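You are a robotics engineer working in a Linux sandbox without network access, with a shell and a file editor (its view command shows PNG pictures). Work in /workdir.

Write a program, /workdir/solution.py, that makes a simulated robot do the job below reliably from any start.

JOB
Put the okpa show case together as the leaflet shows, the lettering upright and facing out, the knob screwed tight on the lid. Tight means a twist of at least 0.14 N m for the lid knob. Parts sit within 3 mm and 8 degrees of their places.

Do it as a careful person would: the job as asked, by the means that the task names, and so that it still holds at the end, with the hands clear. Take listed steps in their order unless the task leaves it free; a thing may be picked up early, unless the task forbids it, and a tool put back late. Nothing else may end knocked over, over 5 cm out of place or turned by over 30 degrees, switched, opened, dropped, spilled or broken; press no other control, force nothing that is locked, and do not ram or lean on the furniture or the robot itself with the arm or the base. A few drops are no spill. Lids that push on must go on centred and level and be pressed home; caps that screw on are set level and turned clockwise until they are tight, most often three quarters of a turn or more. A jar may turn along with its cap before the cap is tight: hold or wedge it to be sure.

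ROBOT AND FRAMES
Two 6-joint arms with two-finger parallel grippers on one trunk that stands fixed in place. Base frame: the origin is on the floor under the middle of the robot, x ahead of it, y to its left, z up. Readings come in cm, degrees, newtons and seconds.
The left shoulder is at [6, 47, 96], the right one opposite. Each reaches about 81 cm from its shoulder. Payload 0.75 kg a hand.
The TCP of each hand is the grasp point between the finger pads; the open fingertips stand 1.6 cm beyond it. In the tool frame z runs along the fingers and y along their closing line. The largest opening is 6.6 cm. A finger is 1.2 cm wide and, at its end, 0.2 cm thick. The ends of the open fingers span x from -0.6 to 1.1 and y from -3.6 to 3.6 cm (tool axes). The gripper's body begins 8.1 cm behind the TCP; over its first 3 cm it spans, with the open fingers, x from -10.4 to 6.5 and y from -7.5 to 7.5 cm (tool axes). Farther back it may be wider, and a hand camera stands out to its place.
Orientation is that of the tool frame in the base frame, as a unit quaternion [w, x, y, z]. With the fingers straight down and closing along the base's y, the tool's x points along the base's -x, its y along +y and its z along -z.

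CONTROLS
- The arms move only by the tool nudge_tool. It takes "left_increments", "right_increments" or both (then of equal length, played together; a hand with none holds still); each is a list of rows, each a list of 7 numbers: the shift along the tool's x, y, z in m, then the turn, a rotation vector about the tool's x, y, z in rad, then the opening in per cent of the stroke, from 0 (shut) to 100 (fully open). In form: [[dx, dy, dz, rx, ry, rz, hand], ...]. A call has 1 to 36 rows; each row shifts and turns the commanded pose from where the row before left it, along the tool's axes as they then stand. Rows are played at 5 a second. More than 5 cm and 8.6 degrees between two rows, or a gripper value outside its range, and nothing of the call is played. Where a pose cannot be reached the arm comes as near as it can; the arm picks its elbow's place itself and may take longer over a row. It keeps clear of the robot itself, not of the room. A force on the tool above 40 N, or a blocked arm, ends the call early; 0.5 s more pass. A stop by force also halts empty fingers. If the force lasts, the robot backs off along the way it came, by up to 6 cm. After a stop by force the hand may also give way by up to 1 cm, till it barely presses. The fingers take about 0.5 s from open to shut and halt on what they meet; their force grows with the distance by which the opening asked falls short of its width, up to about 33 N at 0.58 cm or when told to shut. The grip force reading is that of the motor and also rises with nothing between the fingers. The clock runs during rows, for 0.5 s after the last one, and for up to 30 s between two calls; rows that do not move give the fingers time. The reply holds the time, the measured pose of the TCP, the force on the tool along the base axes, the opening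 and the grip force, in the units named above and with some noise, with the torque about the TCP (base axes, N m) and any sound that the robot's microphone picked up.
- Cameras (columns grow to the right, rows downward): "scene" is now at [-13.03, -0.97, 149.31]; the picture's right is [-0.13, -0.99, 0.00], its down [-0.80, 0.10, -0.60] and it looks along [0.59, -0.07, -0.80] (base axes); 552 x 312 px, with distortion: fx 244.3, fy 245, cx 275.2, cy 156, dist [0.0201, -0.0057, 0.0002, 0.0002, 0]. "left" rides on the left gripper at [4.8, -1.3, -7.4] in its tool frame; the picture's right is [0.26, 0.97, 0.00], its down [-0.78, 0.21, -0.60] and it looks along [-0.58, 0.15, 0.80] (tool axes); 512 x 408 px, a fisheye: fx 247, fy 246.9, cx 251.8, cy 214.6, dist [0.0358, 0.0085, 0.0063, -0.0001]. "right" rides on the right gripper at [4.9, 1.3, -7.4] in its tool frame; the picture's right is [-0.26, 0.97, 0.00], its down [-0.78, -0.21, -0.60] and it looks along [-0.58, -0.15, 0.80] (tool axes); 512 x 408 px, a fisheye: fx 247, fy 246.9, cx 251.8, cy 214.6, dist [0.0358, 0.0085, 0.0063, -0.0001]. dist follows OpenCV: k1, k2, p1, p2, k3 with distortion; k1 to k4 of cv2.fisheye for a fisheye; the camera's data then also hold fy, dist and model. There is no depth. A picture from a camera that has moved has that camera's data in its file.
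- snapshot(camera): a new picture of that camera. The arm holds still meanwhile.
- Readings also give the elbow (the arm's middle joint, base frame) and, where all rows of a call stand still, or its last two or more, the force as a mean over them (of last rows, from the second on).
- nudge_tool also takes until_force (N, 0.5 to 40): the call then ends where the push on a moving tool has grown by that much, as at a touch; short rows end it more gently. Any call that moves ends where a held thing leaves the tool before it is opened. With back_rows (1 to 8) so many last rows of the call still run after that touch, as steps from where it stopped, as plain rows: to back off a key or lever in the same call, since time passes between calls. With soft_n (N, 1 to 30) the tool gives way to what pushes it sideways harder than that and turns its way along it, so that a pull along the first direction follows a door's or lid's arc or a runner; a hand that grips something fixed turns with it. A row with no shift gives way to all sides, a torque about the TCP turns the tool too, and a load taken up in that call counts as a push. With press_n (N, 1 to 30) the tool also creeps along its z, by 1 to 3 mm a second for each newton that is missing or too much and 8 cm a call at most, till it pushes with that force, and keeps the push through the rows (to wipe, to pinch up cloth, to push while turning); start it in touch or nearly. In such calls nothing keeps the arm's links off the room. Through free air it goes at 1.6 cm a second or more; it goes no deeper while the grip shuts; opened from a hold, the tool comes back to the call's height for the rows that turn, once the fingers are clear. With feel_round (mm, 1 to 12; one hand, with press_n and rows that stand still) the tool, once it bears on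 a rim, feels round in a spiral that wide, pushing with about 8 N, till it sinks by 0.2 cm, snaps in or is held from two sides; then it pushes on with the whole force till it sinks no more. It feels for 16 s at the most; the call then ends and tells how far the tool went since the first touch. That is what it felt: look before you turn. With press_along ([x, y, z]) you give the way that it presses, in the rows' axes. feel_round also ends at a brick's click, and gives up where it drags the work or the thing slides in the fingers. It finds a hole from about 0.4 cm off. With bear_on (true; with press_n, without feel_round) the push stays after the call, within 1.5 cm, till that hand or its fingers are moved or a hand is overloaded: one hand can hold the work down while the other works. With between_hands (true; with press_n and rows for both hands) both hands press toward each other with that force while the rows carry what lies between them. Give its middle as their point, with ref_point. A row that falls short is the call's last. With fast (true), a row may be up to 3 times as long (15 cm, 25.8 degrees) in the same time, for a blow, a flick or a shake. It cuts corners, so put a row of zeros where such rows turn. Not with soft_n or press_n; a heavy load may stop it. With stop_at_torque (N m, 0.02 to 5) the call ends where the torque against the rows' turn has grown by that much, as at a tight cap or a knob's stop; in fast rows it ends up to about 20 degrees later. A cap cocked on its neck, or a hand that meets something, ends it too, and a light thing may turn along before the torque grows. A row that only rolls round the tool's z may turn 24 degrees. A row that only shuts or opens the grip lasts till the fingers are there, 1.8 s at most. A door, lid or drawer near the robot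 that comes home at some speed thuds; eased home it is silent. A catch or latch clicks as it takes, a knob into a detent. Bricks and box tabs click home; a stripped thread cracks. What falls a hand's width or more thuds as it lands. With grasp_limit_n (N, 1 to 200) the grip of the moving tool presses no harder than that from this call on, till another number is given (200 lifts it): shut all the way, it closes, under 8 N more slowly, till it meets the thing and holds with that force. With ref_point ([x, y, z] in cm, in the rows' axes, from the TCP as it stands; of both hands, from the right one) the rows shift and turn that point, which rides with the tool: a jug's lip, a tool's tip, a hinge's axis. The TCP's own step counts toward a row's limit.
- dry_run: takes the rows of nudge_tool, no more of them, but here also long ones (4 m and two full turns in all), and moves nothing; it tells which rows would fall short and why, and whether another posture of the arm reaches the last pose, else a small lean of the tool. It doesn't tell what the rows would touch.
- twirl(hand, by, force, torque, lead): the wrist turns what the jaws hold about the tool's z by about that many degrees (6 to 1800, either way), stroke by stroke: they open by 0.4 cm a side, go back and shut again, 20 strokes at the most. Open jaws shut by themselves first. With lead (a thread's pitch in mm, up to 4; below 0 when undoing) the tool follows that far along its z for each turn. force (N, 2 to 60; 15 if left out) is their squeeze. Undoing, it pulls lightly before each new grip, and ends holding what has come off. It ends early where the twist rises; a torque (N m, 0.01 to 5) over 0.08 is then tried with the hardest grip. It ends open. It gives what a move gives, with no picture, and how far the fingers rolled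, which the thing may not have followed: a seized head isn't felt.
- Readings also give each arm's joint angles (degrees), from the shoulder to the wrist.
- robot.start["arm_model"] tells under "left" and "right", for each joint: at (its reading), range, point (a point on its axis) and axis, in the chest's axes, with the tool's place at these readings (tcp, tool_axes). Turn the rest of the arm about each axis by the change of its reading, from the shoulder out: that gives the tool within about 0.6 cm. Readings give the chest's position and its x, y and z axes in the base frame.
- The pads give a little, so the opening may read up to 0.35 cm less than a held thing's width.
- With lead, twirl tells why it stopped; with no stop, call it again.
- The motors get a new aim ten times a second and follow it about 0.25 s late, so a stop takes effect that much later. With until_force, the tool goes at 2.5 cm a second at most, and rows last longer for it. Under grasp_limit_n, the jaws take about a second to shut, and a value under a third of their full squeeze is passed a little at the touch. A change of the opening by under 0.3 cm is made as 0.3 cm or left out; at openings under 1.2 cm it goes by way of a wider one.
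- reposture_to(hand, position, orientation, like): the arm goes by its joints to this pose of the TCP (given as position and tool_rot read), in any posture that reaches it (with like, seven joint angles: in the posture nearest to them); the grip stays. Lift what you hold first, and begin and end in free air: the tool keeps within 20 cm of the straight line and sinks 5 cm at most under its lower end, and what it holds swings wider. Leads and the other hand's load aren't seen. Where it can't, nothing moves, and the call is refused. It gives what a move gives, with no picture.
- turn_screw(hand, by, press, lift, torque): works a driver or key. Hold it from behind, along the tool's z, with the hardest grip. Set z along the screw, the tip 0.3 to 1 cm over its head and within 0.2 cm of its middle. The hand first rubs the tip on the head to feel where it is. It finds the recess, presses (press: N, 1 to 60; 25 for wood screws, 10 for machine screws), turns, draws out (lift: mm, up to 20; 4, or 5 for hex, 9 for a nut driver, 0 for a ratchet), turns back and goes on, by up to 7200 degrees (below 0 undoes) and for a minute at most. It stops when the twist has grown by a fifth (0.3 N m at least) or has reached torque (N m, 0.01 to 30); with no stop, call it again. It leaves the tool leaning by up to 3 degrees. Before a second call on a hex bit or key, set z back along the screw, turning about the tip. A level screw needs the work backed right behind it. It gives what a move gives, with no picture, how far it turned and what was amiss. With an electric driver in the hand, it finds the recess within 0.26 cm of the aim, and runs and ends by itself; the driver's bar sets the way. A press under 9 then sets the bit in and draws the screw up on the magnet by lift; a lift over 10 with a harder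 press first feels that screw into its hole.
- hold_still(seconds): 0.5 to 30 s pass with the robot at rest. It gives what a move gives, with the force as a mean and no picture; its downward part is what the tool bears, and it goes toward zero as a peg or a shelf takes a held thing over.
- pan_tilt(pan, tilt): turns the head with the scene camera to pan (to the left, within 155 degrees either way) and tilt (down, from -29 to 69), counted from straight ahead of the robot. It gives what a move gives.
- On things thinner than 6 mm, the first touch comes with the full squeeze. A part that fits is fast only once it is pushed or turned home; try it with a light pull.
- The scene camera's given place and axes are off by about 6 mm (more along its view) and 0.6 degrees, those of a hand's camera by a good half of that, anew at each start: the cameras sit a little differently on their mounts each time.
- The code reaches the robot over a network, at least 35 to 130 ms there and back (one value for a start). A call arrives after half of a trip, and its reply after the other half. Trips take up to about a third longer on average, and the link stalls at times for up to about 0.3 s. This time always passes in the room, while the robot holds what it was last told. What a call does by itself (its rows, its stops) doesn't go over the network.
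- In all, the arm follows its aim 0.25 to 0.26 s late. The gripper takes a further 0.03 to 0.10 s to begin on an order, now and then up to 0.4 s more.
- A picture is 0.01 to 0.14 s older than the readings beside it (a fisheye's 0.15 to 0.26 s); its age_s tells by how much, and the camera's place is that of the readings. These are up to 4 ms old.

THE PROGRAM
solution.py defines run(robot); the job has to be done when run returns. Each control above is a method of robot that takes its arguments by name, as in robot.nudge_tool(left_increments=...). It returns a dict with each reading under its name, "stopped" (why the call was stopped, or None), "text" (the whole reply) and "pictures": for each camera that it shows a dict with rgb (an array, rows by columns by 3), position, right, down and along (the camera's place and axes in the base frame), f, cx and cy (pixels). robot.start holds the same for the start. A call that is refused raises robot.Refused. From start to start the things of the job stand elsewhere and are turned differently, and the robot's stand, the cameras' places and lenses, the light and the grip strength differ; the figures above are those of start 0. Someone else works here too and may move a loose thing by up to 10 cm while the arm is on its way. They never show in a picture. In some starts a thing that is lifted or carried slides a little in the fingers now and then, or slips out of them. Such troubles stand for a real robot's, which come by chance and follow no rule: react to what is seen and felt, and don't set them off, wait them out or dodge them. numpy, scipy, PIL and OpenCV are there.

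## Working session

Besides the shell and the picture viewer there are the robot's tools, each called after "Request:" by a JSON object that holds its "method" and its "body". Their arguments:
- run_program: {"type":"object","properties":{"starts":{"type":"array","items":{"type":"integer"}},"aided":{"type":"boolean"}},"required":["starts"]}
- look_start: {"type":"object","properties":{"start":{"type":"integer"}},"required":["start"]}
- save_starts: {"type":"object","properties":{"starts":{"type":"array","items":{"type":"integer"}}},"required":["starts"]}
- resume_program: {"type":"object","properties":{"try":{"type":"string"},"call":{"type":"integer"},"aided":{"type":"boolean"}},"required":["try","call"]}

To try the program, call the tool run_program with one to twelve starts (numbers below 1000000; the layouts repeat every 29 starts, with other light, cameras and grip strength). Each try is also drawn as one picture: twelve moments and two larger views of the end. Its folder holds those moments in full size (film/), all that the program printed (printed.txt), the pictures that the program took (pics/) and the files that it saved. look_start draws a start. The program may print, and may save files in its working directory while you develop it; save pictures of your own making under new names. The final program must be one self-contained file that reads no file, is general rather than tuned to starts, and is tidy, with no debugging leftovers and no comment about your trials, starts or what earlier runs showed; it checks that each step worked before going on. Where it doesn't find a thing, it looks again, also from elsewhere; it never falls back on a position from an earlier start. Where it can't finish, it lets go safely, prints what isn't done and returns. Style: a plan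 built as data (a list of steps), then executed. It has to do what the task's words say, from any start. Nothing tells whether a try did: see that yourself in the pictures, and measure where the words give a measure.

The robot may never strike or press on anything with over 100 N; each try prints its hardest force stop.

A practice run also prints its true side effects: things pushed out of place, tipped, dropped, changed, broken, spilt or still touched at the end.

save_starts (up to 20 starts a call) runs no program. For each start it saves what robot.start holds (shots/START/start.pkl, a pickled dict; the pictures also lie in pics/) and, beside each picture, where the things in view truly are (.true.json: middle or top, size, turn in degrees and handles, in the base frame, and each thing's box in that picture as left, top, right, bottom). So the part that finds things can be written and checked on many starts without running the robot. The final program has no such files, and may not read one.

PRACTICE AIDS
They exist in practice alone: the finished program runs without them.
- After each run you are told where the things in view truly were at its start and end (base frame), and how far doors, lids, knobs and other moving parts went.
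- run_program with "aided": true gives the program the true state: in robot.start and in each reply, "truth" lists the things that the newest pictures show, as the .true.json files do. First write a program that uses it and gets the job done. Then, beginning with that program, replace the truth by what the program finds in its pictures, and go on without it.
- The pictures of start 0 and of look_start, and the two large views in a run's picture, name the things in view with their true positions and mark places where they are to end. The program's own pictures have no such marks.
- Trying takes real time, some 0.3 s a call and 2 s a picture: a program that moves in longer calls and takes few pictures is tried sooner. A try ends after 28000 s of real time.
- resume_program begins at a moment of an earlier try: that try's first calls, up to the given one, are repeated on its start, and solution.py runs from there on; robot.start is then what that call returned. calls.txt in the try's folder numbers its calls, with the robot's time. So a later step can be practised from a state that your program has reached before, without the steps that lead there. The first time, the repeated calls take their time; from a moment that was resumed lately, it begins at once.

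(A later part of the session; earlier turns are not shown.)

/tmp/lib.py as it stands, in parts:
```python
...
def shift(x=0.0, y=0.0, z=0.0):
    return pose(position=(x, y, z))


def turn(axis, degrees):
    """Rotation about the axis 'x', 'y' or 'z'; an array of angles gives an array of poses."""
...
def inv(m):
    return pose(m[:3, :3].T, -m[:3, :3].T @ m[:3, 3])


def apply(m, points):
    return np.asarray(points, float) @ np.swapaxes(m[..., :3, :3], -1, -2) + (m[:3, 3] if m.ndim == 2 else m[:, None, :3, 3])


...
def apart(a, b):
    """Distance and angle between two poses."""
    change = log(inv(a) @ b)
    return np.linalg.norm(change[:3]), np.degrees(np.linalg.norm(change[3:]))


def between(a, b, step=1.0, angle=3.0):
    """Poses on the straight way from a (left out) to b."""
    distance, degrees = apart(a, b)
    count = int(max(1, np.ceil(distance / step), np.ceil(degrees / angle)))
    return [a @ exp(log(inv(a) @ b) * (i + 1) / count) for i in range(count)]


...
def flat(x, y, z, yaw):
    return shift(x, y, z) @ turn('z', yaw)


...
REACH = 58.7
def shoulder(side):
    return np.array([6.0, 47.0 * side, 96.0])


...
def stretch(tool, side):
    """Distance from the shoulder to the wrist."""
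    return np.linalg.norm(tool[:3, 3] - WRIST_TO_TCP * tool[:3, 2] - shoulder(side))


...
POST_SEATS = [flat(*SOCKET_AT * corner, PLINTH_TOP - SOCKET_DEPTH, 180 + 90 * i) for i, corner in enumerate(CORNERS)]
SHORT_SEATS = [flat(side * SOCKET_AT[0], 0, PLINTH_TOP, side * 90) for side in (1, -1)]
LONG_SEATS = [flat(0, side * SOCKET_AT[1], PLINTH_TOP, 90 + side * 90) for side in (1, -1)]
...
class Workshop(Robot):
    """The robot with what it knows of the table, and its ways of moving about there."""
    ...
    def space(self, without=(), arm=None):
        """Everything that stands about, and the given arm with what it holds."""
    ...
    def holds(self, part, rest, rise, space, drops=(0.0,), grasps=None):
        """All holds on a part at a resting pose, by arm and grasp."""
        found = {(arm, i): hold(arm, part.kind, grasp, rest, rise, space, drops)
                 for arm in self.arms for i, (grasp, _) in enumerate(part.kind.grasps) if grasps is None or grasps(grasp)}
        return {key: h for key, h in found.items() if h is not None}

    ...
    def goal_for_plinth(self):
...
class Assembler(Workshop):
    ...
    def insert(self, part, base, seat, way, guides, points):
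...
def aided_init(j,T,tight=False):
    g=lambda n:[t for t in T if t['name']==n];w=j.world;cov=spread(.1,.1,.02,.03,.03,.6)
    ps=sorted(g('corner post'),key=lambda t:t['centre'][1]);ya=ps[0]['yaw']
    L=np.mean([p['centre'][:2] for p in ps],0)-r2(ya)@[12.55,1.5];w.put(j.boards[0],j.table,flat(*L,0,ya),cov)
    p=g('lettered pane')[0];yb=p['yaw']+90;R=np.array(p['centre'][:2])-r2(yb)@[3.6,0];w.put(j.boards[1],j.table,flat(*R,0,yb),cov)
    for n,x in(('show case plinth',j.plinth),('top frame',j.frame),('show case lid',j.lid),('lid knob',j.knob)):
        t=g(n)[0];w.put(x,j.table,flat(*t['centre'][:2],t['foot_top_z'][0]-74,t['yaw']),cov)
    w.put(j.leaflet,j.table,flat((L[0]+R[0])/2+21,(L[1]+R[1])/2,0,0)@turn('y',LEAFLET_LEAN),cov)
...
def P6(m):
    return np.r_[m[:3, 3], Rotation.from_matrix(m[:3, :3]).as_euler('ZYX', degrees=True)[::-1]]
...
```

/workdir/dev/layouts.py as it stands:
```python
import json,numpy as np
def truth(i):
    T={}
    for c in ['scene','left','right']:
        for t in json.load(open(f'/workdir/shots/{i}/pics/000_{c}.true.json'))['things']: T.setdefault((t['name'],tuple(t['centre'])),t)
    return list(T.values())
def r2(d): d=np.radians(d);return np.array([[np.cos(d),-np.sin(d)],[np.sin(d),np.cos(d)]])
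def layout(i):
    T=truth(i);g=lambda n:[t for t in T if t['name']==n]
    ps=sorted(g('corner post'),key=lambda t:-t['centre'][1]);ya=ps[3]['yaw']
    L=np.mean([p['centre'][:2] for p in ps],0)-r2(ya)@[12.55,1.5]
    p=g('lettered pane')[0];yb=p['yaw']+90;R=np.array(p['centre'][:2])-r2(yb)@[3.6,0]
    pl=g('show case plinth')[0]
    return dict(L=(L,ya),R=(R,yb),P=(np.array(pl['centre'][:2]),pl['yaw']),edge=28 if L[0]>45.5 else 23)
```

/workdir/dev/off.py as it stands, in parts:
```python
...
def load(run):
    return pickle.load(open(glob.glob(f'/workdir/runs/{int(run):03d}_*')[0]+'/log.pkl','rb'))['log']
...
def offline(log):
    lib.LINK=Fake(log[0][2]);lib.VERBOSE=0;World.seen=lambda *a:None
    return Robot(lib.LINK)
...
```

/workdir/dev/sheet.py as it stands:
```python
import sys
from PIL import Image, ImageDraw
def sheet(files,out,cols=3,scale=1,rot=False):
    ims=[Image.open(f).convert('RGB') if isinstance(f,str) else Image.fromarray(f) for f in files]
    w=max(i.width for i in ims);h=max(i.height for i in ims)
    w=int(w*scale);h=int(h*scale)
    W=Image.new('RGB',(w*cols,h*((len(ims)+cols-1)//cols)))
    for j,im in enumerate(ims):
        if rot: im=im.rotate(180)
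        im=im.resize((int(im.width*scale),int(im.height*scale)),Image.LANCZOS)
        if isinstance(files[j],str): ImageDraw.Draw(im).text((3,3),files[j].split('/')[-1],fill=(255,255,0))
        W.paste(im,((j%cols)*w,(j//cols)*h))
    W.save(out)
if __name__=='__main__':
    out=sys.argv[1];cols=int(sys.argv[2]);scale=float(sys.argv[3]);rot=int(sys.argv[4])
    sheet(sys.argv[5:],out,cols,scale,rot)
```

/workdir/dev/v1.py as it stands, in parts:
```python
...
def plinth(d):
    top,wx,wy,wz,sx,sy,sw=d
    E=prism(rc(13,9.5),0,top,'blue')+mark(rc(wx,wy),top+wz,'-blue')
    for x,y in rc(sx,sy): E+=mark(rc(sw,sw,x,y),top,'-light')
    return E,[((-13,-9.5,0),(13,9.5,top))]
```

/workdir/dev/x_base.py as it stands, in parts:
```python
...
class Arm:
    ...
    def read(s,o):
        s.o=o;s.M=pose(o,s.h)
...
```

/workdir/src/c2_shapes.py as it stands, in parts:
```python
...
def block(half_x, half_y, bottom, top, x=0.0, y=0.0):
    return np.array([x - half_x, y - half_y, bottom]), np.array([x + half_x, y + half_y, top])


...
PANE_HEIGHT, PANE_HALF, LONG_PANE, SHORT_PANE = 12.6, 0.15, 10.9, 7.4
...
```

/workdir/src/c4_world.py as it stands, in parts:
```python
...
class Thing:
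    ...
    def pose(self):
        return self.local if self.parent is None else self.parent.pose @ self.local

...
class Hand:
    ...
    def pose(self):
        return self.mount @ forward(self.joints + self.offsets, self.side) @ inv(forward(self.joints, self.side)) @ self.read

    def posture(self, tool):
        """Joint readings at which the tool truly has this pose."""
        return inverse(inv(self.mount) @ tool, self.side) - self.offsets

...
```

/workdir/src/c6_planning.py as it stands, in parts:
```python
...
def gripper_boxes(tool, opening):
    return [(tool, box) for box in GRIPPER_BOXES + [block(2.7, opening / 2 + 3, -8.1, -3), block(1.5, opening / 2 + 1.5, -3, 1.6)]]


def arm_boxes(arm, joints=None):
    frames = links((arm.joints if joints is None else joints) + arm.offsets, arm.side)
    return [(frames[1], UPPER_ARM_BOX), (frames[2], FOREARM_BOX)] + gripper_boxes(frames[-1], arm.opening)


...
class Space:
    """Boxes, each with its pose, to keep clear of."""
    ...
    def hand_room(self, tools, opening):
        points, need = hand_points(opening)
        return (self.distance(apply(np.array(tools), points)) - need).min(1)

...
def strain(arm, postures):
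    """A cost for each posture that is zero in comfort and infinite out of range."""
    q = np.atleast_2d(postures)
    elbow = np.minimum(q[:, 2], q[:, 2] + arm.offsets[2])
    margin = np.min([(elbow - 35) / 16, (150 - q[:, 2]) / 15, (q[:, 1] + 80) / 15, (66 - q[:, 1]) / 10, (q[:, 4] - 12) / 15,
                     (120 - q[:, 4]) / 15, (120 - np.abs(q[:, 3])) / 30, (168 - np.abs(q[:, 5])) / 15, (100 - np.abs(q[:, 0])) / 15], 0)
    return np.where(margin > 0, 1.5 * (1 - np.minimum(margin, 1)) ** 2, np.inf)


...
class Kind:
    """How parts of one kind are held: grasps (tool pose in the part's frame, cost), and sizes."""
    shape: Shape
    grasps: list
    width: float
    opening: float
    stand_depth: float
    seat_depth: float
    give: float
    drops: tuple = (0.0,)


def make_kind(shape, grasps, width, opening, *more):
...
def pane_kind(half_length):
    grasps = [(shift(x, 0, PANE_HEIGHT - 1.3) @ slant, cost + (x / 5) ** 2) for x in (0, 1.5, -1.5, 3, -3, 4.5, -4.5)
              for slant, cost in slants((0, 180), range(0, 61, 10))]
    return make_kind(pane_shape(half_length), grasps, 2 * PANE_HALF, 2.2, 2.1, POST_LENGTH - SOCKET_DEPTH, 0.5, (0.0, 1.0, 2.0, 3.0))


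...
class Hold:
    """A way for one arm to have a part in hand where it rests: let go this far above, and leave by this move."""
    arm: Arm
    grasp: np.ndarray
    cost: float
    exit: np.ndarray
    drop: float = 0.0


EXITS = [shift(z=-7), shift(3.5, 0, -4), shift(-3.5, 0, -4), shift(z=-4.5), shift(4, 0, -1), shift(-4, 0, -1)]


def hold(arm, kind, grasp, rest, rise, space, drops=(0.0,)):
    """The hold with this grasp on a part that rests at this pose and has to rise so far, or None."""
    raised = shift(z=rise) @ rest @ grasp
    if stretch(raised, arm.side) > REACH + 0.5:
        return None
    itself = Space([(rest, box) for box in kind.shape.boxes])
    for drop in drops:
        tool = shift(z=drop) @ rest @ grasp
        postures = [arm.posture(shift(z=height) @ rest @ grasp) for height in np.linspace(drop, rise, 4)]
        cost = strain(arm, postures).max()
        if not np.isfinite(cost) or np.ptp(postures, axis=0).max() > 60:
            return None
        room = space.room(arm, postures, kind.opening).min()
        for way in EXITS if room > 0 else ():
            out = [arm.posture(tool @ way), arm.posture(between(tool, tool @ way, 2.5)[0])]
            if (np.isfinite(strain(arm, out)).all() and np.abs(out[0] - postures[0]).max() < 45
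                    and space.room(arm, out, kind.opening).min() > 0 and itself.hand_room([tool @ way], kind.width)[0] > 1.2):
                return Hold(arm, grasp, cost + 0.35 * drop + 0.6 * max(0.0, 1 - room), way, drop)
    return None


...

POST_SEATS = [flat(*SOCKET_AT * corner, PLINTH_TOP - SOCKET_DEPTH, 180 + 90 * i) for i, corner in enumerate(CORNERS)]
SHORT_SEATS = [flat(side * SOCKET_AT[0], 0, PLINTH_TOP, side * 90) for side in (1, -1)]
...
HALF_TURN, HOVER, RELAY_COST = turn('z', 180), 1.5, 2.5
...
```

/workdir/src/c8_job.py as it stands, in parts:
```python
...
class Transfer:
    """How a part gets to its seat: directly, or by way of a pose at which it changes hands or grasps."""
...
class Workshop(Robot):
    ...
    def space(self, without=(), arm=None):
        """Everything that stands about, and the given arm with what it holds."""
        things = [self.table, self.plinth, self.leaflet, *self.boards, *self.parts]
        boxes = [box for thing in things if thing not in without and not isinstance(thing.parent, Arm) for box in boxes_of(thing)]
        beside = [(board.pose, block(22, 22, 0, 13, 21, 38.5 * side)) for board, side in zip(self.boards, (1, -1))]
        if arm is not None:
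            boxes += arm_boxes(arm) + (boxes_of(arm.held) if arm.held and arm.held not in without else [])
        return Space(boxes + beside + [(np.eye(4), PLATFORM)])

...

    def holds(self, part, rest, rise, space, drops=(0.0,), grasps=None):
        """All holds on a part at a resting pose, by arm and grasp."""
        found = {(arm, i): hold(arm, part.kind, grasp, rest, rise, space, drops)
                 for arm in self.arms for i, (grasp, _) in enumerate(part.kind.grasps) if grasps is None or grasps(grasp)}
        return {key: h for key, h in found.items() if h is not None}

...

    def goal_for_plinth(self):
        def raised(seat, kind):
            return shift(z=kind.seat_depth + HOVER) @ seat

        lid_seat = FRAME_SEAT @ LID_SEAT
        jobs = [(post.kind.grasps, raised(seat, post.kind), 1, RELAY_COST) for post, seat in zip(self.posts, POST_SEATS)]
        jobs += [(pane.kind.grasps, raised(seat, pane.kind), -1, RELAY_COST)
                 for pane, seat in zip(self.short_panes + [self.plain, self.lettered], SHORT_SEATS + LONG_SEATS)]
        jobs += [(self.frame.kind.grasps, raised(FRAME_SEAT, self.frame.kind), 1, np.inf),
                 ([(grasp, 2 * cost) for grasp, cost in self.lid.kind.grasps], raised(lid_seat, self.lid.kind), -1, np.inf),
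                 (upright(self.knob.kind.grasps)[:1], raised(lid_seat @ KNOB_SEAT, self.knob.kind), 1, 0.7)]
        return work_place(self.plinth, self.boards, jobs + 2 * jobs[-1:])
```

```bash
cd /workdir; cat > dev/c4.py <<'E'
import sys,time;sys.path.insert(0,'/workdir/dev')
from off import *
from layouts import truth
for i in map(int,sys.argv[1:]):
    s=pickle.load(open(f'shots/{i}/start.pkl','rb'));offline([(0,0,s)]);j=Workshop(lib.LINK);aided_init(j,truth(i));w=j.world
    g=j.goal_for_plinth();print('==',i,P6(g)[[0,1,5]]);j.plinth.local=inv(j.table.pose)@g
    for p,seat in zip(j.posts,POST_SEATS): p.parent=j.plinth;p.local=seat
    far=lambda seats,side:sorted(seats,key=lambda s:-np.linalg.norm((g@s)[:3,3]-shoulder(side)))
    def gs(h):
        g=h.grasp;return '%s t%.0f%s x%.1f c%.1f d%.0f'%(h.arm.name[0],np.degrees(np.arccos(-g[2,2].clip(-1,1)))*np.sign(g[0,2]+1e-9),'^' if g[2,0]>.01 else '',g[0,3],h.cost,h.drop)
    for p,seat in((j.short_panes[0],far(SHORT_SEATS,-1)[0]),(j.plain,far(LONG_SEATS,-1)[0])):
        sp=j.space([p]);k=p.kind
        print(p.name,len(k.grasps),P6(g@seat)[[0,1,5]],'pick',len(j.holds(p,p.pose,3,sp)),[gs(h) for h in j.holds(p,p.pose,3,sp).values()][:60:4])
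        print('  place',[gs(h) for h in j.holds(p,g@seat,15,sp,k.drops).values()][:40])
E
python3 dev/c4.py 0 9
```

```text
== 0 [ 39.54   4.   -93.  ]
short pane 150 [ 40.14  15.48 177.  ] pick 98 ['r t0 x0.0 c0.2 d0', 'r t20^ x0.0 c0.4 d0', 'r t-10 x0.0 c0.3 d0', 'r t-30 x0.0 c0.6 d0', 'r t10^ x1.5 c0.2 d0', 'r t30^ x1.5 c0.6 d0', 'r t-20 x1.5 c0.5 d0', 'r t0 x-1.5 c0.2 d0', 'r t20^ x-1.5 c0.4 d0', 'r t-10 x-1.5 c0.3 d0', 'r t-30 x-1.5 c0.6 d0', 'r t10^ x3.0 c0.2 d0', 'r t30^ x3.0 c0.6 d0', 'r t-20 x3.0 c0.5 d0', 'r t0 x-3.0 c0.2 d0']
  place ['l t0 x0.0 c0.0 d0', 'l t10 x0.0 c0.0 d0', 'l t10^ x0.0 c0.0 d0', 'l t20 x0.0 c0.8 d0', 'l t20^ x0.0 c0.7 d0', 'l t0 x0.0 c0.0 d0', 'l t-10 x0.0 c0.0 d0', 'l t-10^ x0.0 c0.0 d0', 'l t-20 x0.0 c0.1 d0', 'l t-20^ x0.0 c0.0 d0', 'l t-30 x0.0 c0.8 d1', 'l t-30^ x0.0 c0.0 d0', 'l t-40^ x0.0 c0.0 d0', 'l t-50^ x0.0 c0.4 d1', 'l t-60^ x0.0 c1.0 d2', 'l t0 x1.5 c0.0 d0', 'l t10 x1.5 c0.0 d0', 'l t10^ x1.5 c0.0 d0', 'l t20 x1.5 c0.5 d0', 'l t20^ x1.5 c0.4 d0', 'l t0 x1.5 c0.0 d0', 'l t-10 x1.5 c0.0 d0', 'l t-10^ x1.5 c0.0 d0', 'l t-20 x1.5 c0.0 d0', 'l t-20^ x1.5 c0.0 d0', 'l t-30 x1.5 c0.5 d0', 'l t-30^ x1.5 c0.0 d0', 'l t-40 x1.5 c0.7 d2', 'l t-40^ x1.5 c0.3 d0', 'l t-50 x1.5 c1.3 d3', 'l t-50^ x1.5 c0.5 d0', 'l t-60^ x1.5 c0.6 d0', 'l t0 x-1.5 c0.0 d0', 'l t10 x-1.5 c0.0 d0', 'l t10^ x-1.5 c0.0 d0', 'l t20 x-1.5 c1.3 d0', 'l t20^ x-1.5 c1.3 d0', 'l t0 x-1.5 c0.0 d0', 'l t-10 x-1.5 c0.0 d0', 'l t-10^ x-1.5 c0.0 d0']
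plain pane 120 [47.53  3.58 87.  ] pick 0 []
  place ['l t-30 x0.0 c1.3 d0', 'l t-30^ x0.0 c1.0 d0', 'l t-40^ x0.0 c0.8 d1', 'l t-30 x1.5 c1.1 d1', 'l t-30^ x1.5 c0.3 d0', 'l t-40^ x1.5 c0.3 d0', 'l t-50^ x1.5 c0.9 d1', 'l t-40^ x-1.5 c1.3 d3', 'l t-30 x3.0 c0.9 d1', 'l t-30^ x3.0 c0.0 d0', 'l t-40^ x3.0 c0.0 d0', 'l t-50^ x3.0 c0.4 d1', 'l t-20 x4.5 c0.9 d0', 'l t-20^ x4.5 c0.9 d0', 'l t-30 x4.5 c0.5 d0', 'l t-30^ x4.5 c0.0 d0', 'l t-40 x4.5 c0.9 d2', 'l t-40^ x4.5 c0.0 d0', 'l t-50 x4.5 c1.4 d3', 'l t-50^ x4.5 c0.5 d1', 'l t-60^ x4.5 c1.0 d2', 'r t40^ x-1.5 c1.2 d0', 'r t50^ x-1.5 c0.9 d1', 'r t40^ x-3.0 c0.2 d0', 'r t50^ x-3.0 c0.4 d1', 'r t40 x-4.5 c0.9 d2', 'r t40^ x-4.5 c0.0 d0', 'r t50 x-4.5 c1.4 d3', 'r t50^ x-4.5 c0.5 d1', 'r t60^ x-4.5 c1.0 d2']
== 9 [  39.72    8.   -170.  ]
short pane 150 [ 51.05  10.   100.  ] pick 90 ['r t0 x0.0 c0.2 d0', 'r t20^ x0.0 c0.4 d0', 'r t-10 x0.0 c0.3 d0', 'r t-30 x0.0 c0.6 d0', 'r t10^ x1.5 c0.2 d0', 'r t30^ x1.5 c0.6 d0', 'r t-20 x1.5 c0.5 d0', 'r t0 x-1.5 c0.2 d0', 'r t20^ x-1.5 c0.5 d0', 'r t-20 x-1.5 c0.5 d0', 'r t0 x3.0 c0.2 d0', 'r t20^ x3.0 c0.4 d0', 'r t-10 x3.0 c0.3 d0', 'r t-30 x3.0 c0.6 d0', 'r t10^ x-3.0 c0.2 d0']
  place ['l t-20 x0.0 c1.4 d0', 'l t-20^ x0.0 c1.3 d0', 'l t-30 x0.0 c0.8 d1', 'l t-30^ x0.0 c0.0 d0', 'l t-40^ x0.0 c0.0 d0', 'l t-50^ x0.0 c0.4 d1', 'l t-60^ x0.0 c1.0 d2', 'l t-20 x1.5 c0.3 d0', 'l t-20^ x1.5 c0.3 d0', 'l t-30 x1.5 c0.5 d0', 'l t-30^ x1.5 c0.0 d0', 'l t-40 x1.5 c0.7 d2', 'l t-40^ x1.5 c0.3 d0', 'l t-50 x1.5 c1.3 d3', 'l t-50^ x1.5 c0.5 d0', 'l t-60^ x1.5 c0.6 d0', 'l t-30 x-1.5 c0.9 d1', 'l t-30^ x-1.5 c0.0 d0', 'l t-40^ x-1.5 c0.0 d0', 'l t-50^ x-1.5 c0.8 d1', 'l t-20 x3.0 c0.4 d0', 'l t-20^ x3.0 c0.2 d0', 'l t-30 x3.0 c0.6 d0', 'l t-30^ x3.0 c0.5 d0', 'l t-40 x3.0 c0.9 d1', 'l t-40^ x3.0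 c0.9 d1', 'l t-50 x3.0 c1.3 d2', 'l t-50^ x3.0 c1.1 d2', 'l t-60 x3.0 c1.5 d3', 'l t-60^ x3.0 c1.3 d2', 'l t-30 x-3.0 c1.1 d1', 'l t-30^ x-3.0 c0.5 d0', 'l t-40^ x-3.0 c0.7 d1', 'l t-50^ x-3.0 c1.5 d3', 'l t-10 x4.5 c1.5 d0', 'l t-10^ x4.5 c1.3 d0', 'l t-20 x4.5 c0.6 d0', 'l t-20^ x4.5 c0.6 d0', 'l t-30 x4.5 c0.6 d0', 'l t-30^ x4.5 c0.6 d0']
plain pane 120 [  38.33   15.88 -170.  ] pick 43 ['r t-10 x0.0 c0.8 d0', 'r t-30 x0.0 c0.6 d0', 'r t-20 x1.5 c0.5 d0', 'r t-10 x-1.5 c1.4 d0', 'r t-30 x-1.5 c0.6 d0', 'r t-10 x3.0 c0.3 d0', 'r t-30 x3.0 c0.6 d0', 'r t-30 x-3.0 c0.6 d0', 'r t-10 x4.5 c0.3 d0', 'r t-30 x4.5 c0.5 d0', 'r t-20^ x-4.5 c1.1 d0']
  place ['l t0 x0.0 c0.0 d0', 'l t10 x0.0 c0.0 d0', 'l t10^ x0.0 c0.0 d0', 'l t20 x0.0 c0.0 d0', 'l t20^ x0.0 c0.0 d0', 'l t30 x0.0 c1.0 d0', 'l t30^ x0.0 c0.7 d0', 'l t0 x0.0 c0.0 d0', 'l t-10 x0.0 c0.0 d0', 'l t-10^ x0.0 c0.0 d0', 'l t-20 x0.0 c0.0 d0', 'l t-20^ x0.0 c0.0 d0', 'l t-30 x0.0 c0.4 d0', 'l t-30^ x0.0 c0.0 d0', 'l t-40^ x0.0 c0.8 d1', 'l t0 x1.5 c0.0 d0', 'l t10 x1.5 c0.0 d0', 'l t10^ x1.5 c0.0 d0', 'l t20 x1.5 c0.0 d0', 'l t20^ x1.5 c0.0 d0', 'l t30 x1.5 c0.4 d0', 'l t30^ x1.5 c0.9 d0', 'l t40^ x1.5 c2.7 d3', 'l t0 x1.5 c0.0 d0', 'l t-10 x1.5 c0.0 d0', 'l t-10^ x1.5 c0.0 d0', 'l t-20 x1.5 c0.1 d0', 'l t-20^ x1.5 c0.0 d0', 'l t-30 x1.5 c0.8 d1', 'l t-30^ x1.5 c0.0 d0', 'l t-40^ x1.5 c0.3 d0', 'l t-50^ x1.5 c0.9 d1', 'l t0 x-1.5 c0.0 d0', 'l t10 x-1.5 c0.0 d0', 'l t10^ x-1.5 c0.0 d0', 'l t20 x-1.5 c0.2 d0', 'l t20^ x-1.5 c0.1 d0', 'l t30 x-1.5 c1.9 d1', 'l t30^ x-1.5 c1.1 d0', 'l t0 x-1.5 c0.0 d0']
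```

```bash
cd /workdir; cat > dev/c5.py <<'E'
import sys,time;sys.path.insert(0,'/workdir/dev')
from off import *
from layouts import truth
s=pickle.load(open(f'shots/0/start.pkl','rb'));offline([(0,0,s)]);j=Workshop(lib.LINK)
for i in range(29):
    aided_init(j,truth(i));p=j.plain
    st=[max(stretch(shift(z=h)@p.pose@g,-1) for h in(0,3)) for g,c in p.kind.grasps]
    up=min(s for s,(g,c) in zip(st,p.kind.grasps) if g[2,2]<-.93)
    d=abs((inv(p.pose)@np.r_[shoulder(-1),1])[1])
    print(i,P6(j.boards[1].pose)[[0,1,5]],'plane %.1f best %.1f upright %.1f'%(d,min(st),up),' left',P6(j.boards[0].pose)[[0,1,5]], 'knob',j.knob.pose[:3,3],'lid',P6(j.lid.pose)[[0,1,2,5]],'frame',P6(j.frame.pose)[[0,1,2,5]])
E
python3 dev/c5.py
```

```text
0 [ 48.13 -30.34   7.  ] plane 58.5 best 59.1 upright 59.8  left [48.26 32.03 -3.  ] knob [56.7 19.9 74.9] lid [ 40.4 -31.3  74.9 -83. ] frame [ 42.8  32.4  74.9 -93. ]
1 [ 42.7  -36.31  -3.  ] plane 50.8 best 51.3 upright 52.2  left [41.87 22.15 -5.  ] knob [36.4 22.2 74.9] lid [ 35.  -35.9  74.9 -93. ] frame [ 36.4  22.7  74.9 -95. ]
2 [ 42.5 -25.5   0. ] plane 51.2 best 51.3 upright 53.6  left [44.48 34.38  1.  ] knob [52.9 31.9 74.9] lid [ 34.7 -25.5  74.9 -90. ] frame [ 39.   34.1  74.9 -89. ]
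3 [ 42.61 -37.15  -4.  ] plane 50.5 best 51.1 upright 51.9  left [43.68 19.71  5.  ] knob [50.8 32.5 74.9] lid [ 34.8 -36.5  74.9 -94. ] frame [ 38.3  19.1  74.9 -85. ]
4 [ 48.31 -26.45   4.  ] plane 58.3 best 58.6 upright 59.9  left [45.93 40.08 -4.  ] knob [40.5 39.9 74.9] lid [ 41.  -23.7  74.9  86. ] frame [ 40.5  40.4  74.9 -94. ]
5 [ 47.9  -30.07  -2.  ] plane 56.0 best 56.2 upright 57.7  left [45.7 30.3  0. ] knob [40.2 29.7 74.9] lid [ 38.5 -35.1  74.9  98. ] frame [ 40.2  30.2  74.9 -90. ]
6 [ 47.5 -35.5   0. ] plane 56.2 best 56.8 upright 57.5  left [49.43 28.48  1.  ] knob [44.  27.9 74.9] lid [  39.3  -42.5   74.9 -102. ] frame [ 44.   28.4  74.9 -89. ]
7 [ 47.   -31.16   1.  ] plane 56.0 best 56.3 upright 57.4  left [47.98 30.42  8.  ] knob [42.6 29.2 74.9] lid [ 40.5 -33.4  74.9  96. ] frame [ 42.5  29.7  74.9 -82. ]
8 [ 47.1  -36.11  -3.  ] plane 55.2 best 55.6 upright 56.5  left [48.01 26.64 -2.  ] knob [64.5 12.6 73.7] lid [ 39.3 -35.7  74.9 -93. ] frame [  42.3   30.1   74.9 -105. ]
9 [ 43.2  -20.63   2.  ] plane 52.8 best 53.0 upright 55.9  left [42.75 39.5   0.  ] knob [50.8 49.3 74.9] lid [ 35.4 -20.9  74.9 -88. ] frame [ 37.3  39.6  74.9 -90. ]
10 [ 43.43 -29.54   7.  ] plane 54.0 best 54.5 upright 55.3  left [43.71 32.56  2.  ] knob [51.1 40.1 74.9] lid [ 35.7 -30.5  74.9 -83. ] frame [ 38.3  32.4  74.9 -88. ]
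11 [ 47.3 -26.2   0. ] plane 56.0 best 56.1 upright 58.0  left [46.83 35.21  5.  ] knob [41.4 34.3 74.9] lid [ 39.5 -26.2  74.9 -90. ] frame [ 41.4  34.8  74.9 -85. ]
12 [ 42.41 -44.25  -4.  ] plane 50.8 best 51.9 upright 52.2  left [42.63 19.66  2.  ] knob [58.6  6.6 74.9] lid [ 34.6 -43.8  74.9 -94. ] frame [ 37.2  19.6  74.9 -88. ]
13 [ 43.12 -30.42  -6.  ] plane 49.9 best 50.0 upright 52.1  left [41.83 35.5   0.  ] knob [36.4 34.9 74.9] lid [ 35.3 -29.7  74.9 -96. ] frame [ 36.4  35.4  74.9 -90. ]
14 [ 47.62 -24.08   6.  ] plane 58.5 best 58.7 upright 60.1  left [47.8  34.92 -1.  ] knob [55.1 30.2 74.9] lid [ 38.3 -27.2  74.9  81. ] frame [ 42.3  35.1  74.9 -91. ]
15 [ 43.1  -38.24  -1.  ] plane 51.6 best 52.4 upright 53.0  left [43.03 26.24 -2.  ] knob [55.4 10.8 74. ] lid [ 35.3 -38.1  74.9 -91. ] frame [ 37.6  26.4  74.9 -92. ]
16 [ 42.5 -25.5   0. ] plane 51.2 best 51.3 upright 53.6  left [43.16 34.96  2.  ] knob [56.4 22.  74.9] lid [ 34.7 -25.5  74.9 -90. ] frame [ 37.7  34.7  74.9 -88. ]
17 [ 47.42 -28.08   6.  ] plane 57.9 best 58.2 upright 59.2  left [49.41 38.14 -2.  ] knob [60.6 22.7 73.7] lid [ 39.7 -28.9  74.9 -84. ] frame [ 44.   38.4  74.9 -92. ]
18 [ 47.75 -38.17 -10.  ] plane 54.3 best 54.6 upright 55.8  left [47.83 22.12 -1.  ] knob [55.  11.7 74.9] lid [ 38.9 -37.9  74.9  77. ] frame [ 42.4  22.1  74.9 -91. ]
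19 [ 47.8  -29.64  -1.  ] plane 56.2 best 56.4 upright 57.9  left [48.61 34.64 -2.  ] knob [55.2 21.4 74.9] lid [ 40.4 -26.9  74.9  82. ] frame [ 43.2  34.7  74.9 -92. ]
20 [ 47.2  -30.03   2.  ] plane 56.5 best 56.8 upright 57.9  left [46.3  31.45  3.  ] knob [40.8 30.7 74.9] lid [ 38.5 -26.9  74.9 101. ] frame [ 40.8  31.2  74.9 -87. ]
21 [ 47.5 -31.7   0. ] plane 56.2 best 56.5 upright 57.6  left [48.34 27.63  4.  ] knob [42.9 26.9 74.9] lid [ 37.8 -36.1  74.9  80. ] frame [ 42.9  27.4  74.9 -86. ]
22 [ 47.45 -41.53  10.  ] plane 56.5 best 57.6 upright 57.7  left [49.13 26.76  2.  ] knob [56.7 27.2 74.9] lid [ 41.3 -43.6  74.9  98. ] frame [ 43.7  26.7  74.9 -88. ]
23 [ 43.2  -33.89   3.  ] plane 52.5 best 53.2 upright 53.9  left [43.79 25.13  4.  ] knob [38.4 24.2 74.9] lid [ 37.9 -40.7  74.9 -87. ] frame [ 38.3  24.7  74.9 -86. ]
24 [ 42.63 -29.06  -7.  ] plane 48.9 best 49.0 upright 51.5  left [43.33 31.54  5.  ] knob [52.2 24.7 74.9] lid [ 34.8 -28.1  74.9 -97. ] frame [ 37.9  31.2  74.9 -85. ]
25 [ 42.61 -33.41   5.  ] plane 52.4 best 53.1 upright 53.7  left [44.66 30.64 -2.  ] knob [39.2 30.4 74.9] lid [ 34.8 -34.   74.9 -85. ] frame [ 39.2  30.9  74.9 -92. ]
26 [ 48.24 -25.36   9.  ] plane 59.8 best 60.2 upright 61.1  left [49.63 40.32 -1.  ] knob [44.2 39.8 74.9] lid [ 40.5 -26.6  74.9 -81. ] frame [ 44.2  40.3  74.9 -91. ]
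27 [ 47.13 -32.94   7.  ] plane 57.2 best 57.9 upright 58.5  left [46.85 30.48  1.  ] knob [41.4 29.9 74.9] lid [ 39.4 -33.9  74.9 -83. ] frame [ 41.4  30.4  74.9 -89. ]
28 [ 43.   -36.54  -1.  ] plane 51.5 best 52.2 upright 52.9  left [43.58 25.31  5.  ] knob [54.7 12.8 74.9] lid [ 33.9 -43.2  74.9  86. ] frame [ 38.2  24.9  74.9 -85. ]
```

```bash
cd /workdir; cat dev/layouts.py; cat > dev/c6.py <<'E'
import sys,time;sys.path.insert(0,'/workdir/dev')
from off import *
from layouts import truth
s=pickle.load(open(f'shots/0/start.pkl','rb'));offline([(0,0,s)]);j=Workshop(lib.LINK)
known=('show case plinth','top frame','show case lid','lid knob','lettered pane','long plain pane','corner post','short pane')
for i in range(0,29):
    T=truth(i);aided_init(j,T)
    print(i,[(t['name'][:14],np.round(apply(inv(j.boards[0 if t['centre'][1]>0 else 1].pose),t['centre']),0).tolist(),t['size'],t.get('yaw')) for t in T if t['name'] not in known])
E
python3 dev/c6.py | cut -c1-260
```

```text
import json,numpy as np
def truth(i):
    T={}
    for c in ['scene','left','right']:
        for t in json.load(open(f'/workdir/shots/{i}/pics/000_{c}.true.json'))['things']: T.setdefault((t['name'],tuple(t['centre'])),t)
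    return list(T.values())
def r2(d): d=np.radians(d);return np.array([[np.cos(d),-np.sin(d)],[np.sin(d),np.cos(d)]])
def layout(i):
    T=truth(i);g=lambda n:[t for t in T if t['name']==n]
    ps=sorted(g('corner post'),key=lambda t:-t['centre'][1]);ya=ps[3]['yaw']
    L=np.mean([p['centre'][:2] for p in ps],0)-r2(ya)@[12.55,1.5]
    p=g('lettered pane')[0];yb=p['yaw']+90;R=np.array(p['centre'][:2])-r2(yb)@[3.6,0]
    pl=g('show case plinth')[0]
    return dict(L=(L,ya),R=(R,yb),P=(np.array(pl['centre'][:2]),pl['yaw']),edge=28 if L[0]>45.5 else 23)Traceback (most recent call last):
  File "/workdir/dev/c6.py", line 8, in <module>
    print(i,[(t['name'][:14],np.round(apply(inv(j.boards[0 if t['centre'][1]>0 else 1].pose),t['centre']),0).tolist(),t['size'],t.get('yaw')) for t in T if t['name'] not in known])
                                                                                                                      ~^^^^^^^^
KeyError: 'size'
```

```bash
cd /workdir; python3 - <<'E'
import sys,cv2;sys.path.insert(0,'dev')
from sheet import sheet
sheet([cv2.imread(f'shots/{i}/pics/000_scene.png')[:,:,::-1].copy() for i in (3,8,9,26)],'pics/a.png',2,1)
E
```

```text
(no output)
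```

View /workdir/pics/a.png

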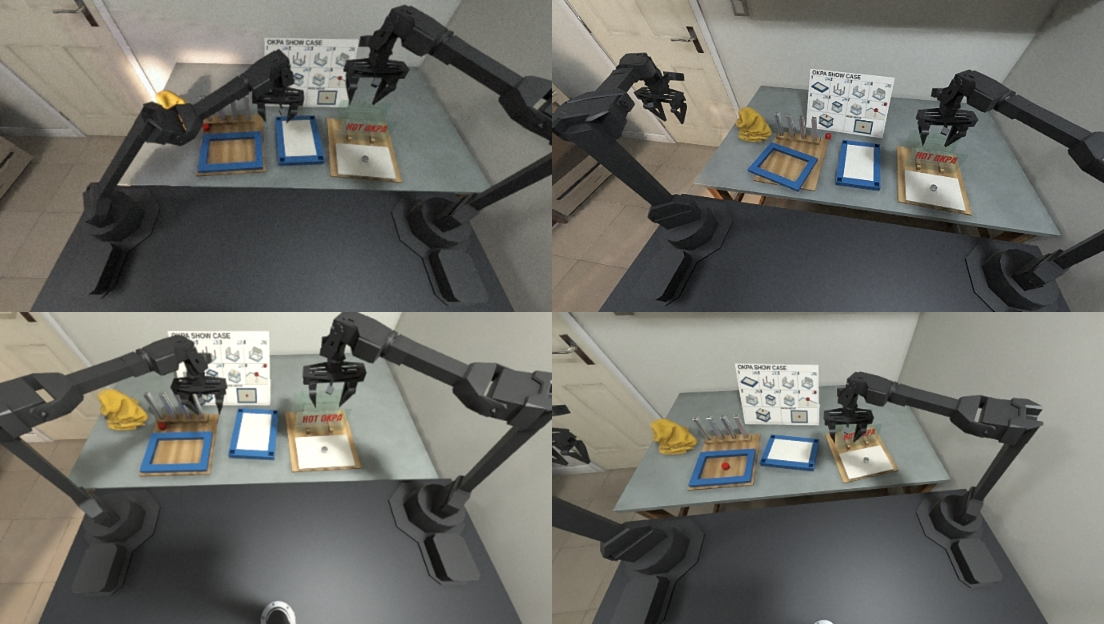

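```bash
cd /workdir; cat > dev/c6.py <<'E'
import sys,time;sys.path.insert(0,'/workdir/dev')
from off import *
from layouts import truth
s=pickle.load(open(f'shots/0/start.pkl','rb'));offline([(0,0,s)]);j=Workshop(lib.LINK)
known=('show case plinth','top frame','show case lid','lid knob','lettered pane','long plain pane','corner post','short pane')
for i in range(0,29):
    T=truth(i);aided_init(j,T)
    if i==0: print([t for t in T if t['name'] not in known])
    print(i,[(t['name'][:8],np.round(apply(inv(j.boards[0].pose),t['centre']),0).tolist(),t.get('size'),t.get('yaw')) for t in T if t['name'] not in known])
E
python3 dev/c6.py | cut -c1-700 | awk 'NR<3||NR%2==0'
```

```text
[{'name': 'yellow t-shirt', 'centre': [65.0, 59.4, 77.5], 'corners': [[56.5, 63.2, 75.0], [58.2, 48.6, 74.4], [75.0, 56.6, 74.6], [71.3, 69.6, 74.7]], 'top_z': 86.7, 'own_corners': [[64.5, 51.3, 74.2], [62.7, 58.9, 74.1], [74.8, 61.0, 74.1], [57.7, 53.3, 74.3]], 'lies_open': 0.17, 'neck': [70.3, 68.6, 74.2], 'box': [74, 98, 133, 143]}]
0 [('yellow t', [15.0, 28.0, 4.0], None, None)]
2 [('pane boa', [-3.0, -60.0, 2.0], [28.0, 32.0, 3.1], -90.0), ('yellow t', [16.0, 30.0, 4.0], None, None)]
4 [('pane boa', [7.0, -66.0, 2.0], [28.0, 32.0, 3.1], -86.0), ('yellow t', [17.0, 31.0, 4.0], None, None), ('post boa', [0.0, -0.0, 1.0], [28.0, 32.0, 2.7], -94.0)]
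6 [('pane boa', [-3.0, -64.0, 2.0], [28.0, 32.0, 3.1], -90.0), ('post boa', [0.0, 0.0, 1.0], [28.0, 32.0, 2.7], -89.0)]
8 [('pane boa', [1.0, -63.0, 2.0], [28.0, 32.0, 3.1], -93.0), ('yellow t', [16.0, 28.0, 4.0], None, None)]
10 [('pane boa', [-2.0, -62.0, 2.0], [28.0, 32.0, 3.1], -83.0)]
12 [('yellow t', [18.0, 29.0, 4.0], None, None), ('pane boa', [-2.0, -64.0, 2.0], [28.0, 32.0, 3.1], -94.0)]
14 [('pane boa', [1.0, -59.0, 2.0], [28.0, 32.0, 3.1], -84.0), ('yellow t', [17.0, 30.0, 4.0], None, None)]
16 [('yellow t', [18.0, 29.0, 4.0], None, None), ('pane boa', [-3.0, -60.0, 2.0], [28.0, 32.0, 3.1], -90.0)]
18 [('yellow t', [17.0, 28.0, 4.0], None, None)]
20 [('pane boa', [-2.0, -61.0, 2.0], [28.0, 32.0, 3.1], -88.0), ('yellow t', [20.0, 27.0, 4.0], None, None), ('post boa', [0.0, 0.0, 1.0], [28.0, 32.0, 2.7], -87.0)]
22 [('pane boa', [-4.0, -68.0, 2.0], [28.0, 32.0, 3.1], -80.0), ('post boa', [0.0, 0.0, 1.0], [28.0, 32.0, 2.7], -88.0)]
24 [('pane boa', [-6.0, -60.0, 2.0], [28.0, 32.0, 3.1], -97.0), ('post boa', [0.0, 0.0, 1.0], [28.0, 32.0, 2.7], -85.0)]
26 [('pane boa', [-0.0, -66.0, 2.0], [28.0, 32.0, 3.1], -81.0), ('yellow t', [15.0, 29.0, 4.0], None, None)]
28 [('pane boa', [-6.0, -62.0, 2.0], [28.0, 32.0, 3.1], -91.0), ('post boa', [0.0, 0.0, 1.0], [28.0, 32.0, 2.7], -85.0)]
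```

```bash
cd /workdir; python3 - <<'E'
def sub(f,a,b,n=1):
    s=open(f).read();assert a in s,(f,a);open(f,'w').write(s.replace(a,b) if n==0 else s.replace(a,b,n))
P='src/c6_planning.py'
sub(P,'''    margin = np.min([(elbow - 35) / 16,''','''    margin = np.min([(elbow - 25) / 26,''')
sub(P,'''1.5 * (1 - np.minimum(margin, 1)) ** 2, np.inf)''','''1.5 * (1 - np.minimum(margin, 1)) ** 2 + (np.maximum(42 - elbow, 0) / 7) ** 2, np.inf)''')
sub(P,'''    drop: float = 0.0

''','''    drop: float
    lean: np.ndarray

    def tool(self, rest):
        return rest @ self.lean @ self.grasp

''')
s=open(P).read();a=s.index('def hold(');b=s.index('POST_SEATS =')
s=s[:a]+'''def hold(arm, kind, grasp, rest, rise, space, drops=(0.0,), lean=np.eye(4)):
    """The hold with this grasp on a part that rests at this pose and has to rise so far, or None."""
    rest = rest @ lean
    if stretch(shift(z=rise) @ rest @ grasp, arm.side) > REACH + 1.3:
        return None
    itself = Space([(rest, box) for box in kind.shape.boxes])
    for drop in drops:
        tool = shift(z=drop) @ rest @ grasp
        postures = [arm.posture(shift(z=height) @ rest @ grasp) for height in np.linspace(drop, rise, 4)]
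        cost = strain(arm, postures).max()
        if not np.isfinite(cost) or np.ptp(postures, axis=0).max() > 60:
            return None
        room = space.room(arm, postures, kind.opening).min()
        for way in EXITS if room > 0 else ():
            out = [arm.posture(tool @ way), arm.posture(between(tool, tool @ way, 2.5)[0])]
            if (np.isfinite(strain(arm, out)).all() and np.abs(out[0] - postures[0]).max() < 45
                    and space.room(arm, out, kind.opening).min() > 0 and itself.hand_room([tool @ way], kind.width)[0] > 1.2):
                cost = max(cost, strain(arm, out).max()) + 0.35 * drop + 0.6 * max(0.0, 1 - room) + apart(lean, np.eye(4))[1] / 3
                return Hold(arm, grasp, cost, way, drop, lean)
    return None


def sharing(kind, grasp):
    """Which of a kind's grasps leave room for a hand with this one, also as either of them backs off."""
    grasps, opening = np.array([other for other, _ in kind.grasps]), kind.opening
    here, backed = (Space(gripper_boxes(grasp @ way, opening)) for way in (np.eye(4), EXITS[0]))
    return np.min([here.hand_room(grasps, opening), here.hand_room(grasps @ EXITS[0], opening), backed.hand_room(grasps, opening)], 0) > 0.8


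def meeting(kind, giver, taker, space):
    """A pose in the air at which one arm can hand a part to the other, or None."""
    options = []
    for x, y, yaw in itertools.product((30, 37, 44), (-9, 0, 9), range(0, 360, 20)):
        at = flat(x, y, 93.5, yaw)
        if max(stretch(at @ h.grasp, h.arm.side) for h in (giver, taker)) < REACH - 1:
            postures = [[h.arm.posture(at @ h.grasp @ way) for way in (np.eye(4), EXITS[0])] for h in (giver, taker)]
            cost = sum(strain(h.arm, q).max() + abs(q[0][3]) / 200 for h, q in zip((giver, taker), postures))
            if np.isfinite(cost):
                options.append((cost, at, postures))
    for cost, at, (giving, taking) in sorted(options, key=lambda option: option[0])[:5]:
        if min(space.room(giver.arm, giving, kind.opening).min(), space.room(taker.arm, taking, kind.opening).min(),
               Space(arm_boxes(giver.arm, giving[0])[:2]).room(taker.arm, taking, kind.opening).min()) > 2:
            return at
    return None


'''+s[b:]
open(P,'w').write(s)
sub(P,"    drops: tuple = (0.0,)\n","    drops: tuple = (0.0,)\n    leans: tuple = (0.0,)\n")
sub(P,"(0.0, 1.0, 2.0, 3.0))","(0.0, 1.0, 2.0, 3.0), (0.0, 3.0))")
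sub(P,"2 * PANE_HALF, 2.2, 2.1","2 * PANE_HALF, 2.4, 2.1")
J='src/c8_job.py'
sub(J,"beside = [(board.pose, block(22, 22, 0, 13, 21, 38.5 * side)) for board, side in zip(self.boards, (1, -1))]",
 "beside = [(board.pose, block(22, 22, 0, height, 21, (gap + 22) * side))\n                  for board, side in zip(self.boards, (1, -1)) for gap, height in ((17, 5), (22, 13))]")
s=open(J).read();a=s.index('    def holds(');b=s.index('    def goal_for_plinth')
s=s[:a]+'''    def holds(self, part, rest, rise, space, drops=(0.0,), leans=(0.0,), grasps=None):
        """All holds on a part at a resting pose, by arm and grasp."""
        found = {}
        for arm, (i, (grasp, _)), lean in itertools.product(self.arms, enumerate(part.kind.grasps), leans):
            if (grasps is None or grasps(grasp)) and not (lean and (arm, i) in found and found[arm, i].cost < 1.5):
                way = hold(arm, part.kind, grasp, rest, rise, space, drops, turn('x', lean))
                if way is not None and ((arm, i) not in found or way.cost < found[arm, i].cost):
                    found[arm, i] = way
        return found

    def transfers(self, part, base, seats):
        """The best way to bring a part to one of its seats, given in the frame of the base."""
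        kind, space = part.kind, self.space([part])
        costs = [cost for _, cost in kind.grasps]
        picks = self.holds(part, part.pose, kind.stand_depth + 1, space, leans=kind.leans)
        places = [(seat, key, place) for seat in seats
                  for key, place in self.holds(part, base.pose @ seat, kind.seat_depth + HOVER, space, kind.drops).items()]
        options = [Transfer(part, seat, picks[key], place, costs[key[1]] + picks[key].cost + place.cost)
                   for seat, key, place in places if key in picks]
        best = min(options, key=lambda option: option.cost, default=None)
        relays = [(RELAY_COST + 0.6 * costs[i] + pick.cost + costs[key[1]] + place.cost, i, key[1], seat, pick, place)
                  for (arm, i), pick in picks.items() for seat, key, place in places if arm is not key[0]]
        shares, tries = {}, 0
        for cost, i, k, seat, pick, place in sorted(relays, key=lambda relay: relay[0]):
            if tries > 40 or (best is not None and best.cost < cost):
                break
            if i not in shares:
                shares[i] = sharing(kind, pick.grasp)
            if shares[i][k]:
                tries, at = tries + 1, meeting(kind, pick, place, space)
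                if at is not None:
                    return Transfer(part, seat, pick, place, cost, at)
        return best

'''+s[b:]
open(J,'w').write(s)
E
export OMP_NUM_THREADS=1 OPENBLAS_NUM_THREADS=1;  (V=1 python3 dev/b8.py 0 26 > /tmp/p1 2>&1; python3 dev/b8.py 2 3 4 5 6 >> /tmp/p1 2>&1 & sleep 2; python3 dev/b8.py 8 9 10 14 17 22 > /tmp/p2 2>&1; wait); cat /tmp/p1 /tmp/p2
```

```text
== 0 [ 51.9   1.2 -93. ] -> [ 39.54   4.   -93.  ] 
   post          cost 2.7 seat [11.5  8. ] | l tilt 50 at [ 0.   0.  13.5] c0.9 c0.1 d0
   post          cost 0.3 seat [11.5 -8. ] | l tilt 20 at [ 0.  0. 11.] c0.0 c0.1 d0
   post          cost 0.0 seat [-11.5   8. ] | l tilt 0 at [ 0.  0. 11.] c0.0 c0.0 d0
   post          cost 0.0 seat [-11.5  -8. ] | l tilt 0 at [ 0.  0. 11.] c0.0 c0.0 d0
   short pane    cost 5.4 seat [-11.5   0. ] | r tilt 20^ at [ 3.   0.  11.3] c0.5 => l tilt 40 at [-3.   0.  11.3] c0.5 via [ 37.  -9. -60.]
   short pane    cost 0.4 seat [11.5  0. ] | r tilt 10 at [ 0.   0.  11.3] c0.4 c0.0 d0
   plain pane    cost 3.0 seat [0. 8.] | r tilt 40^ at [ 3.   0.  11.3] c1.2 c0.1 d0
   lettered pane cost 0.3 seat [ 0. -8.] | r tilt 20 at [ 0.   0.  11.3] c0.0 c0.0 d0
   top frame     cost 0.5 seat [0. 0.] | l tilt 0 at [-0.3 -8.   1.9] c0.5 c0.0 d0
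   lid           cost 0.3 seat [0. 0.] | r tilt 20 at [-0.2  0.1  3.3] c0.0 c0.0 d0
   knob          cost 0.5 seat [0. 0.] | l tilt 10 at [0.  0.1 2.1] c0.4 c0.0 d0screw {'l': 0.3, 'r': 99.0}  t 40
== 26 [  50.5    9.4 -103. ] -> [ 39.25   8.   -87.  ] 
   post          cost 1.3 seat [11.5  8. ] | l tilt 30 at [ 0.  0. 11.] c0.6 c0.2 d0
   post          cost 0.1 seat [11.5 -8. ] | l tilt 10 at [ 0.  0. 11.] c0.0 c0.0 d0
   post          cost 0.1 seat [-11.5   8. ] | l tilt 0 at [ 0.  0. 11.] c0.1 c0.0 d0
   post          cost 0.0 seat [-11.5  -8. ] | l tilt 0 at [ 0.  0. 11.] c0.0 c0.0 d0
   short pane    cost 5.4 seat [-11.5   0. ] | r tilt 20^ at [ 3.   0.  11.3] c0.5 => l tilt 40 at [-3.   0.  11.3] c0.5 via [ 37.  -9. -60.]
   short pane    cost 1.0 seat [11.5  0. ] | r tilt 20 at [ 1.5  0.  11.3] c0.7 c0.0 d0
   plain pane    cost 7.2 seat [0. 8.] | r tilt 50^ at [ 1.5  0.  11.3] c2.4 => l tilt 20 at [-4.5  0.  11.3] c0.1 via [  30.    9. -100.]
   lettered pane cost 0.7 seat [ 0. -8.] | r tilt 30 at [-1.5  0.  11.3] c0.0 c0.1 d0
   top frame     cost 0.5 seat [0. 0.] | l tilt 0 at [ 0.3 -8.   1.9] c0.5 c0.0 d0
   lid           cost 0.6 seat [0. 0.] | r tilt 30 at [ 0.3 -0.1  3.3] c0.0 c0.0 d0
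   knob          cost 0.4 seat [0. 0.] | l tilt 0 at [-0.  0.  2.] c0.4 c0.0 d0screw {'l': 0.0, 'r': 99.0}  t 38
== 2 [37.9  4.2 85. ] -> [35.5  5.  89. ] p0.7 p0.1 p0.0 p0.0 s5.4R s0.3 p1.7 l0.2 t0.5 l0.2 k0.4 screw {'l': 0.0, 'r': 99.0}  t 42
== 3 [  45.9   -9.6 -176. ] -> [  37.67   -8.   -180.  ] p5.5R p0.8 p0.8 p0.0 s1.4 s0.3 p0.6 l0.0 t0.8 l0.0 k1.0 screw {'l': 99.0, 'r': 0.0}  t 49
== 4 [  48.7    7.  -105. ] -> [ 37.99   7.   -93.  ] p1.1 p0.0 p0.0 p0.0 s5.4R s0.6 p3.1 l0.5 t0.5 l0.6 k0.4 screw {'l': 0.0, 'r': 99.0}  t 39
== 5 [ 44.5  -0.8 -16. ] -> [41.7  5.   0. ] p2.9 p0.3 p0.1 p0.1 s5.6R s0.8 p4.2R l0.5 t0.5 l0.6 k0.5 screw {'l': 1.2, 'r': 99.0}  t 40
== 6 [ 55.2  -4.4 -91. ] -> [ 40.5  -7.  -87. ] p7.6R p6.5R p0.5 p0.2 s5.4R s0.3 p1.0 l0.0 t0.9 l0.1 k1.0 screw {'l': 99.0, 'r': 0.5}  t 58
== 8 [ 49.1  -4.5 180. ] -> [ 42.39 -10.   180.  ] p7.3R p2.1 p2.1 p0.2 NONE s0.3 p0.8 l0.3 t1.4 l0.0 NONE screw {'l': 99.0, 'r': 0.1}  t 42
== 9 [ 46.5   7.9 174. ] -> [  39.72    8.   -170.  ] p0.6 p0.0 p0.0 p0.0 s5.4R s0.9 p4.2R l0.8 t0.5 l0.6 k0.4 screw {'l': 0.0, 'r': 99.0}  t 38
== 10 [  42.5    1.2 -169. ] -> [  37.84    7.   -177.  ] p0.7 p0.0 p0.0 p0.0 s5.4R s0.8 p4.2R l0.4 t0.5 l0.6 k0.4 screw {'l': 0.0, 'r': 99.0}  t 44
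== 14 [44.7  8.1  0. ] -> [42.24 10.    0.  ] p1.5 p0.0 p0.0 p0.1 s5.4R s2.2 p5.3R l2.0 t0.5 l1.0 k0.5 screw {'l': 0.1, 'r': 99.0}  t 37
== 17 [46.4  4.5 19. ] -> [42.04 10.    3.  ] p1.6 p0.1 p0.0 p0.1 s5.4R s2.0 p5.3R l1.9 t0.5 l1.0 k1.4 screw {'l': 0.0, 'r': 99.0}  t 38
== 22 [ 45.   -8.6 163. ] -> [  41.27   -9.   -177.  ] p7.0R p1.5 p1.1 p0.3 s7.5R s0.3 p1.5 l0.0 t1.2 l0.0 k1.4 screw {'l': 99.0, 'r': 0.1}  t 46
```

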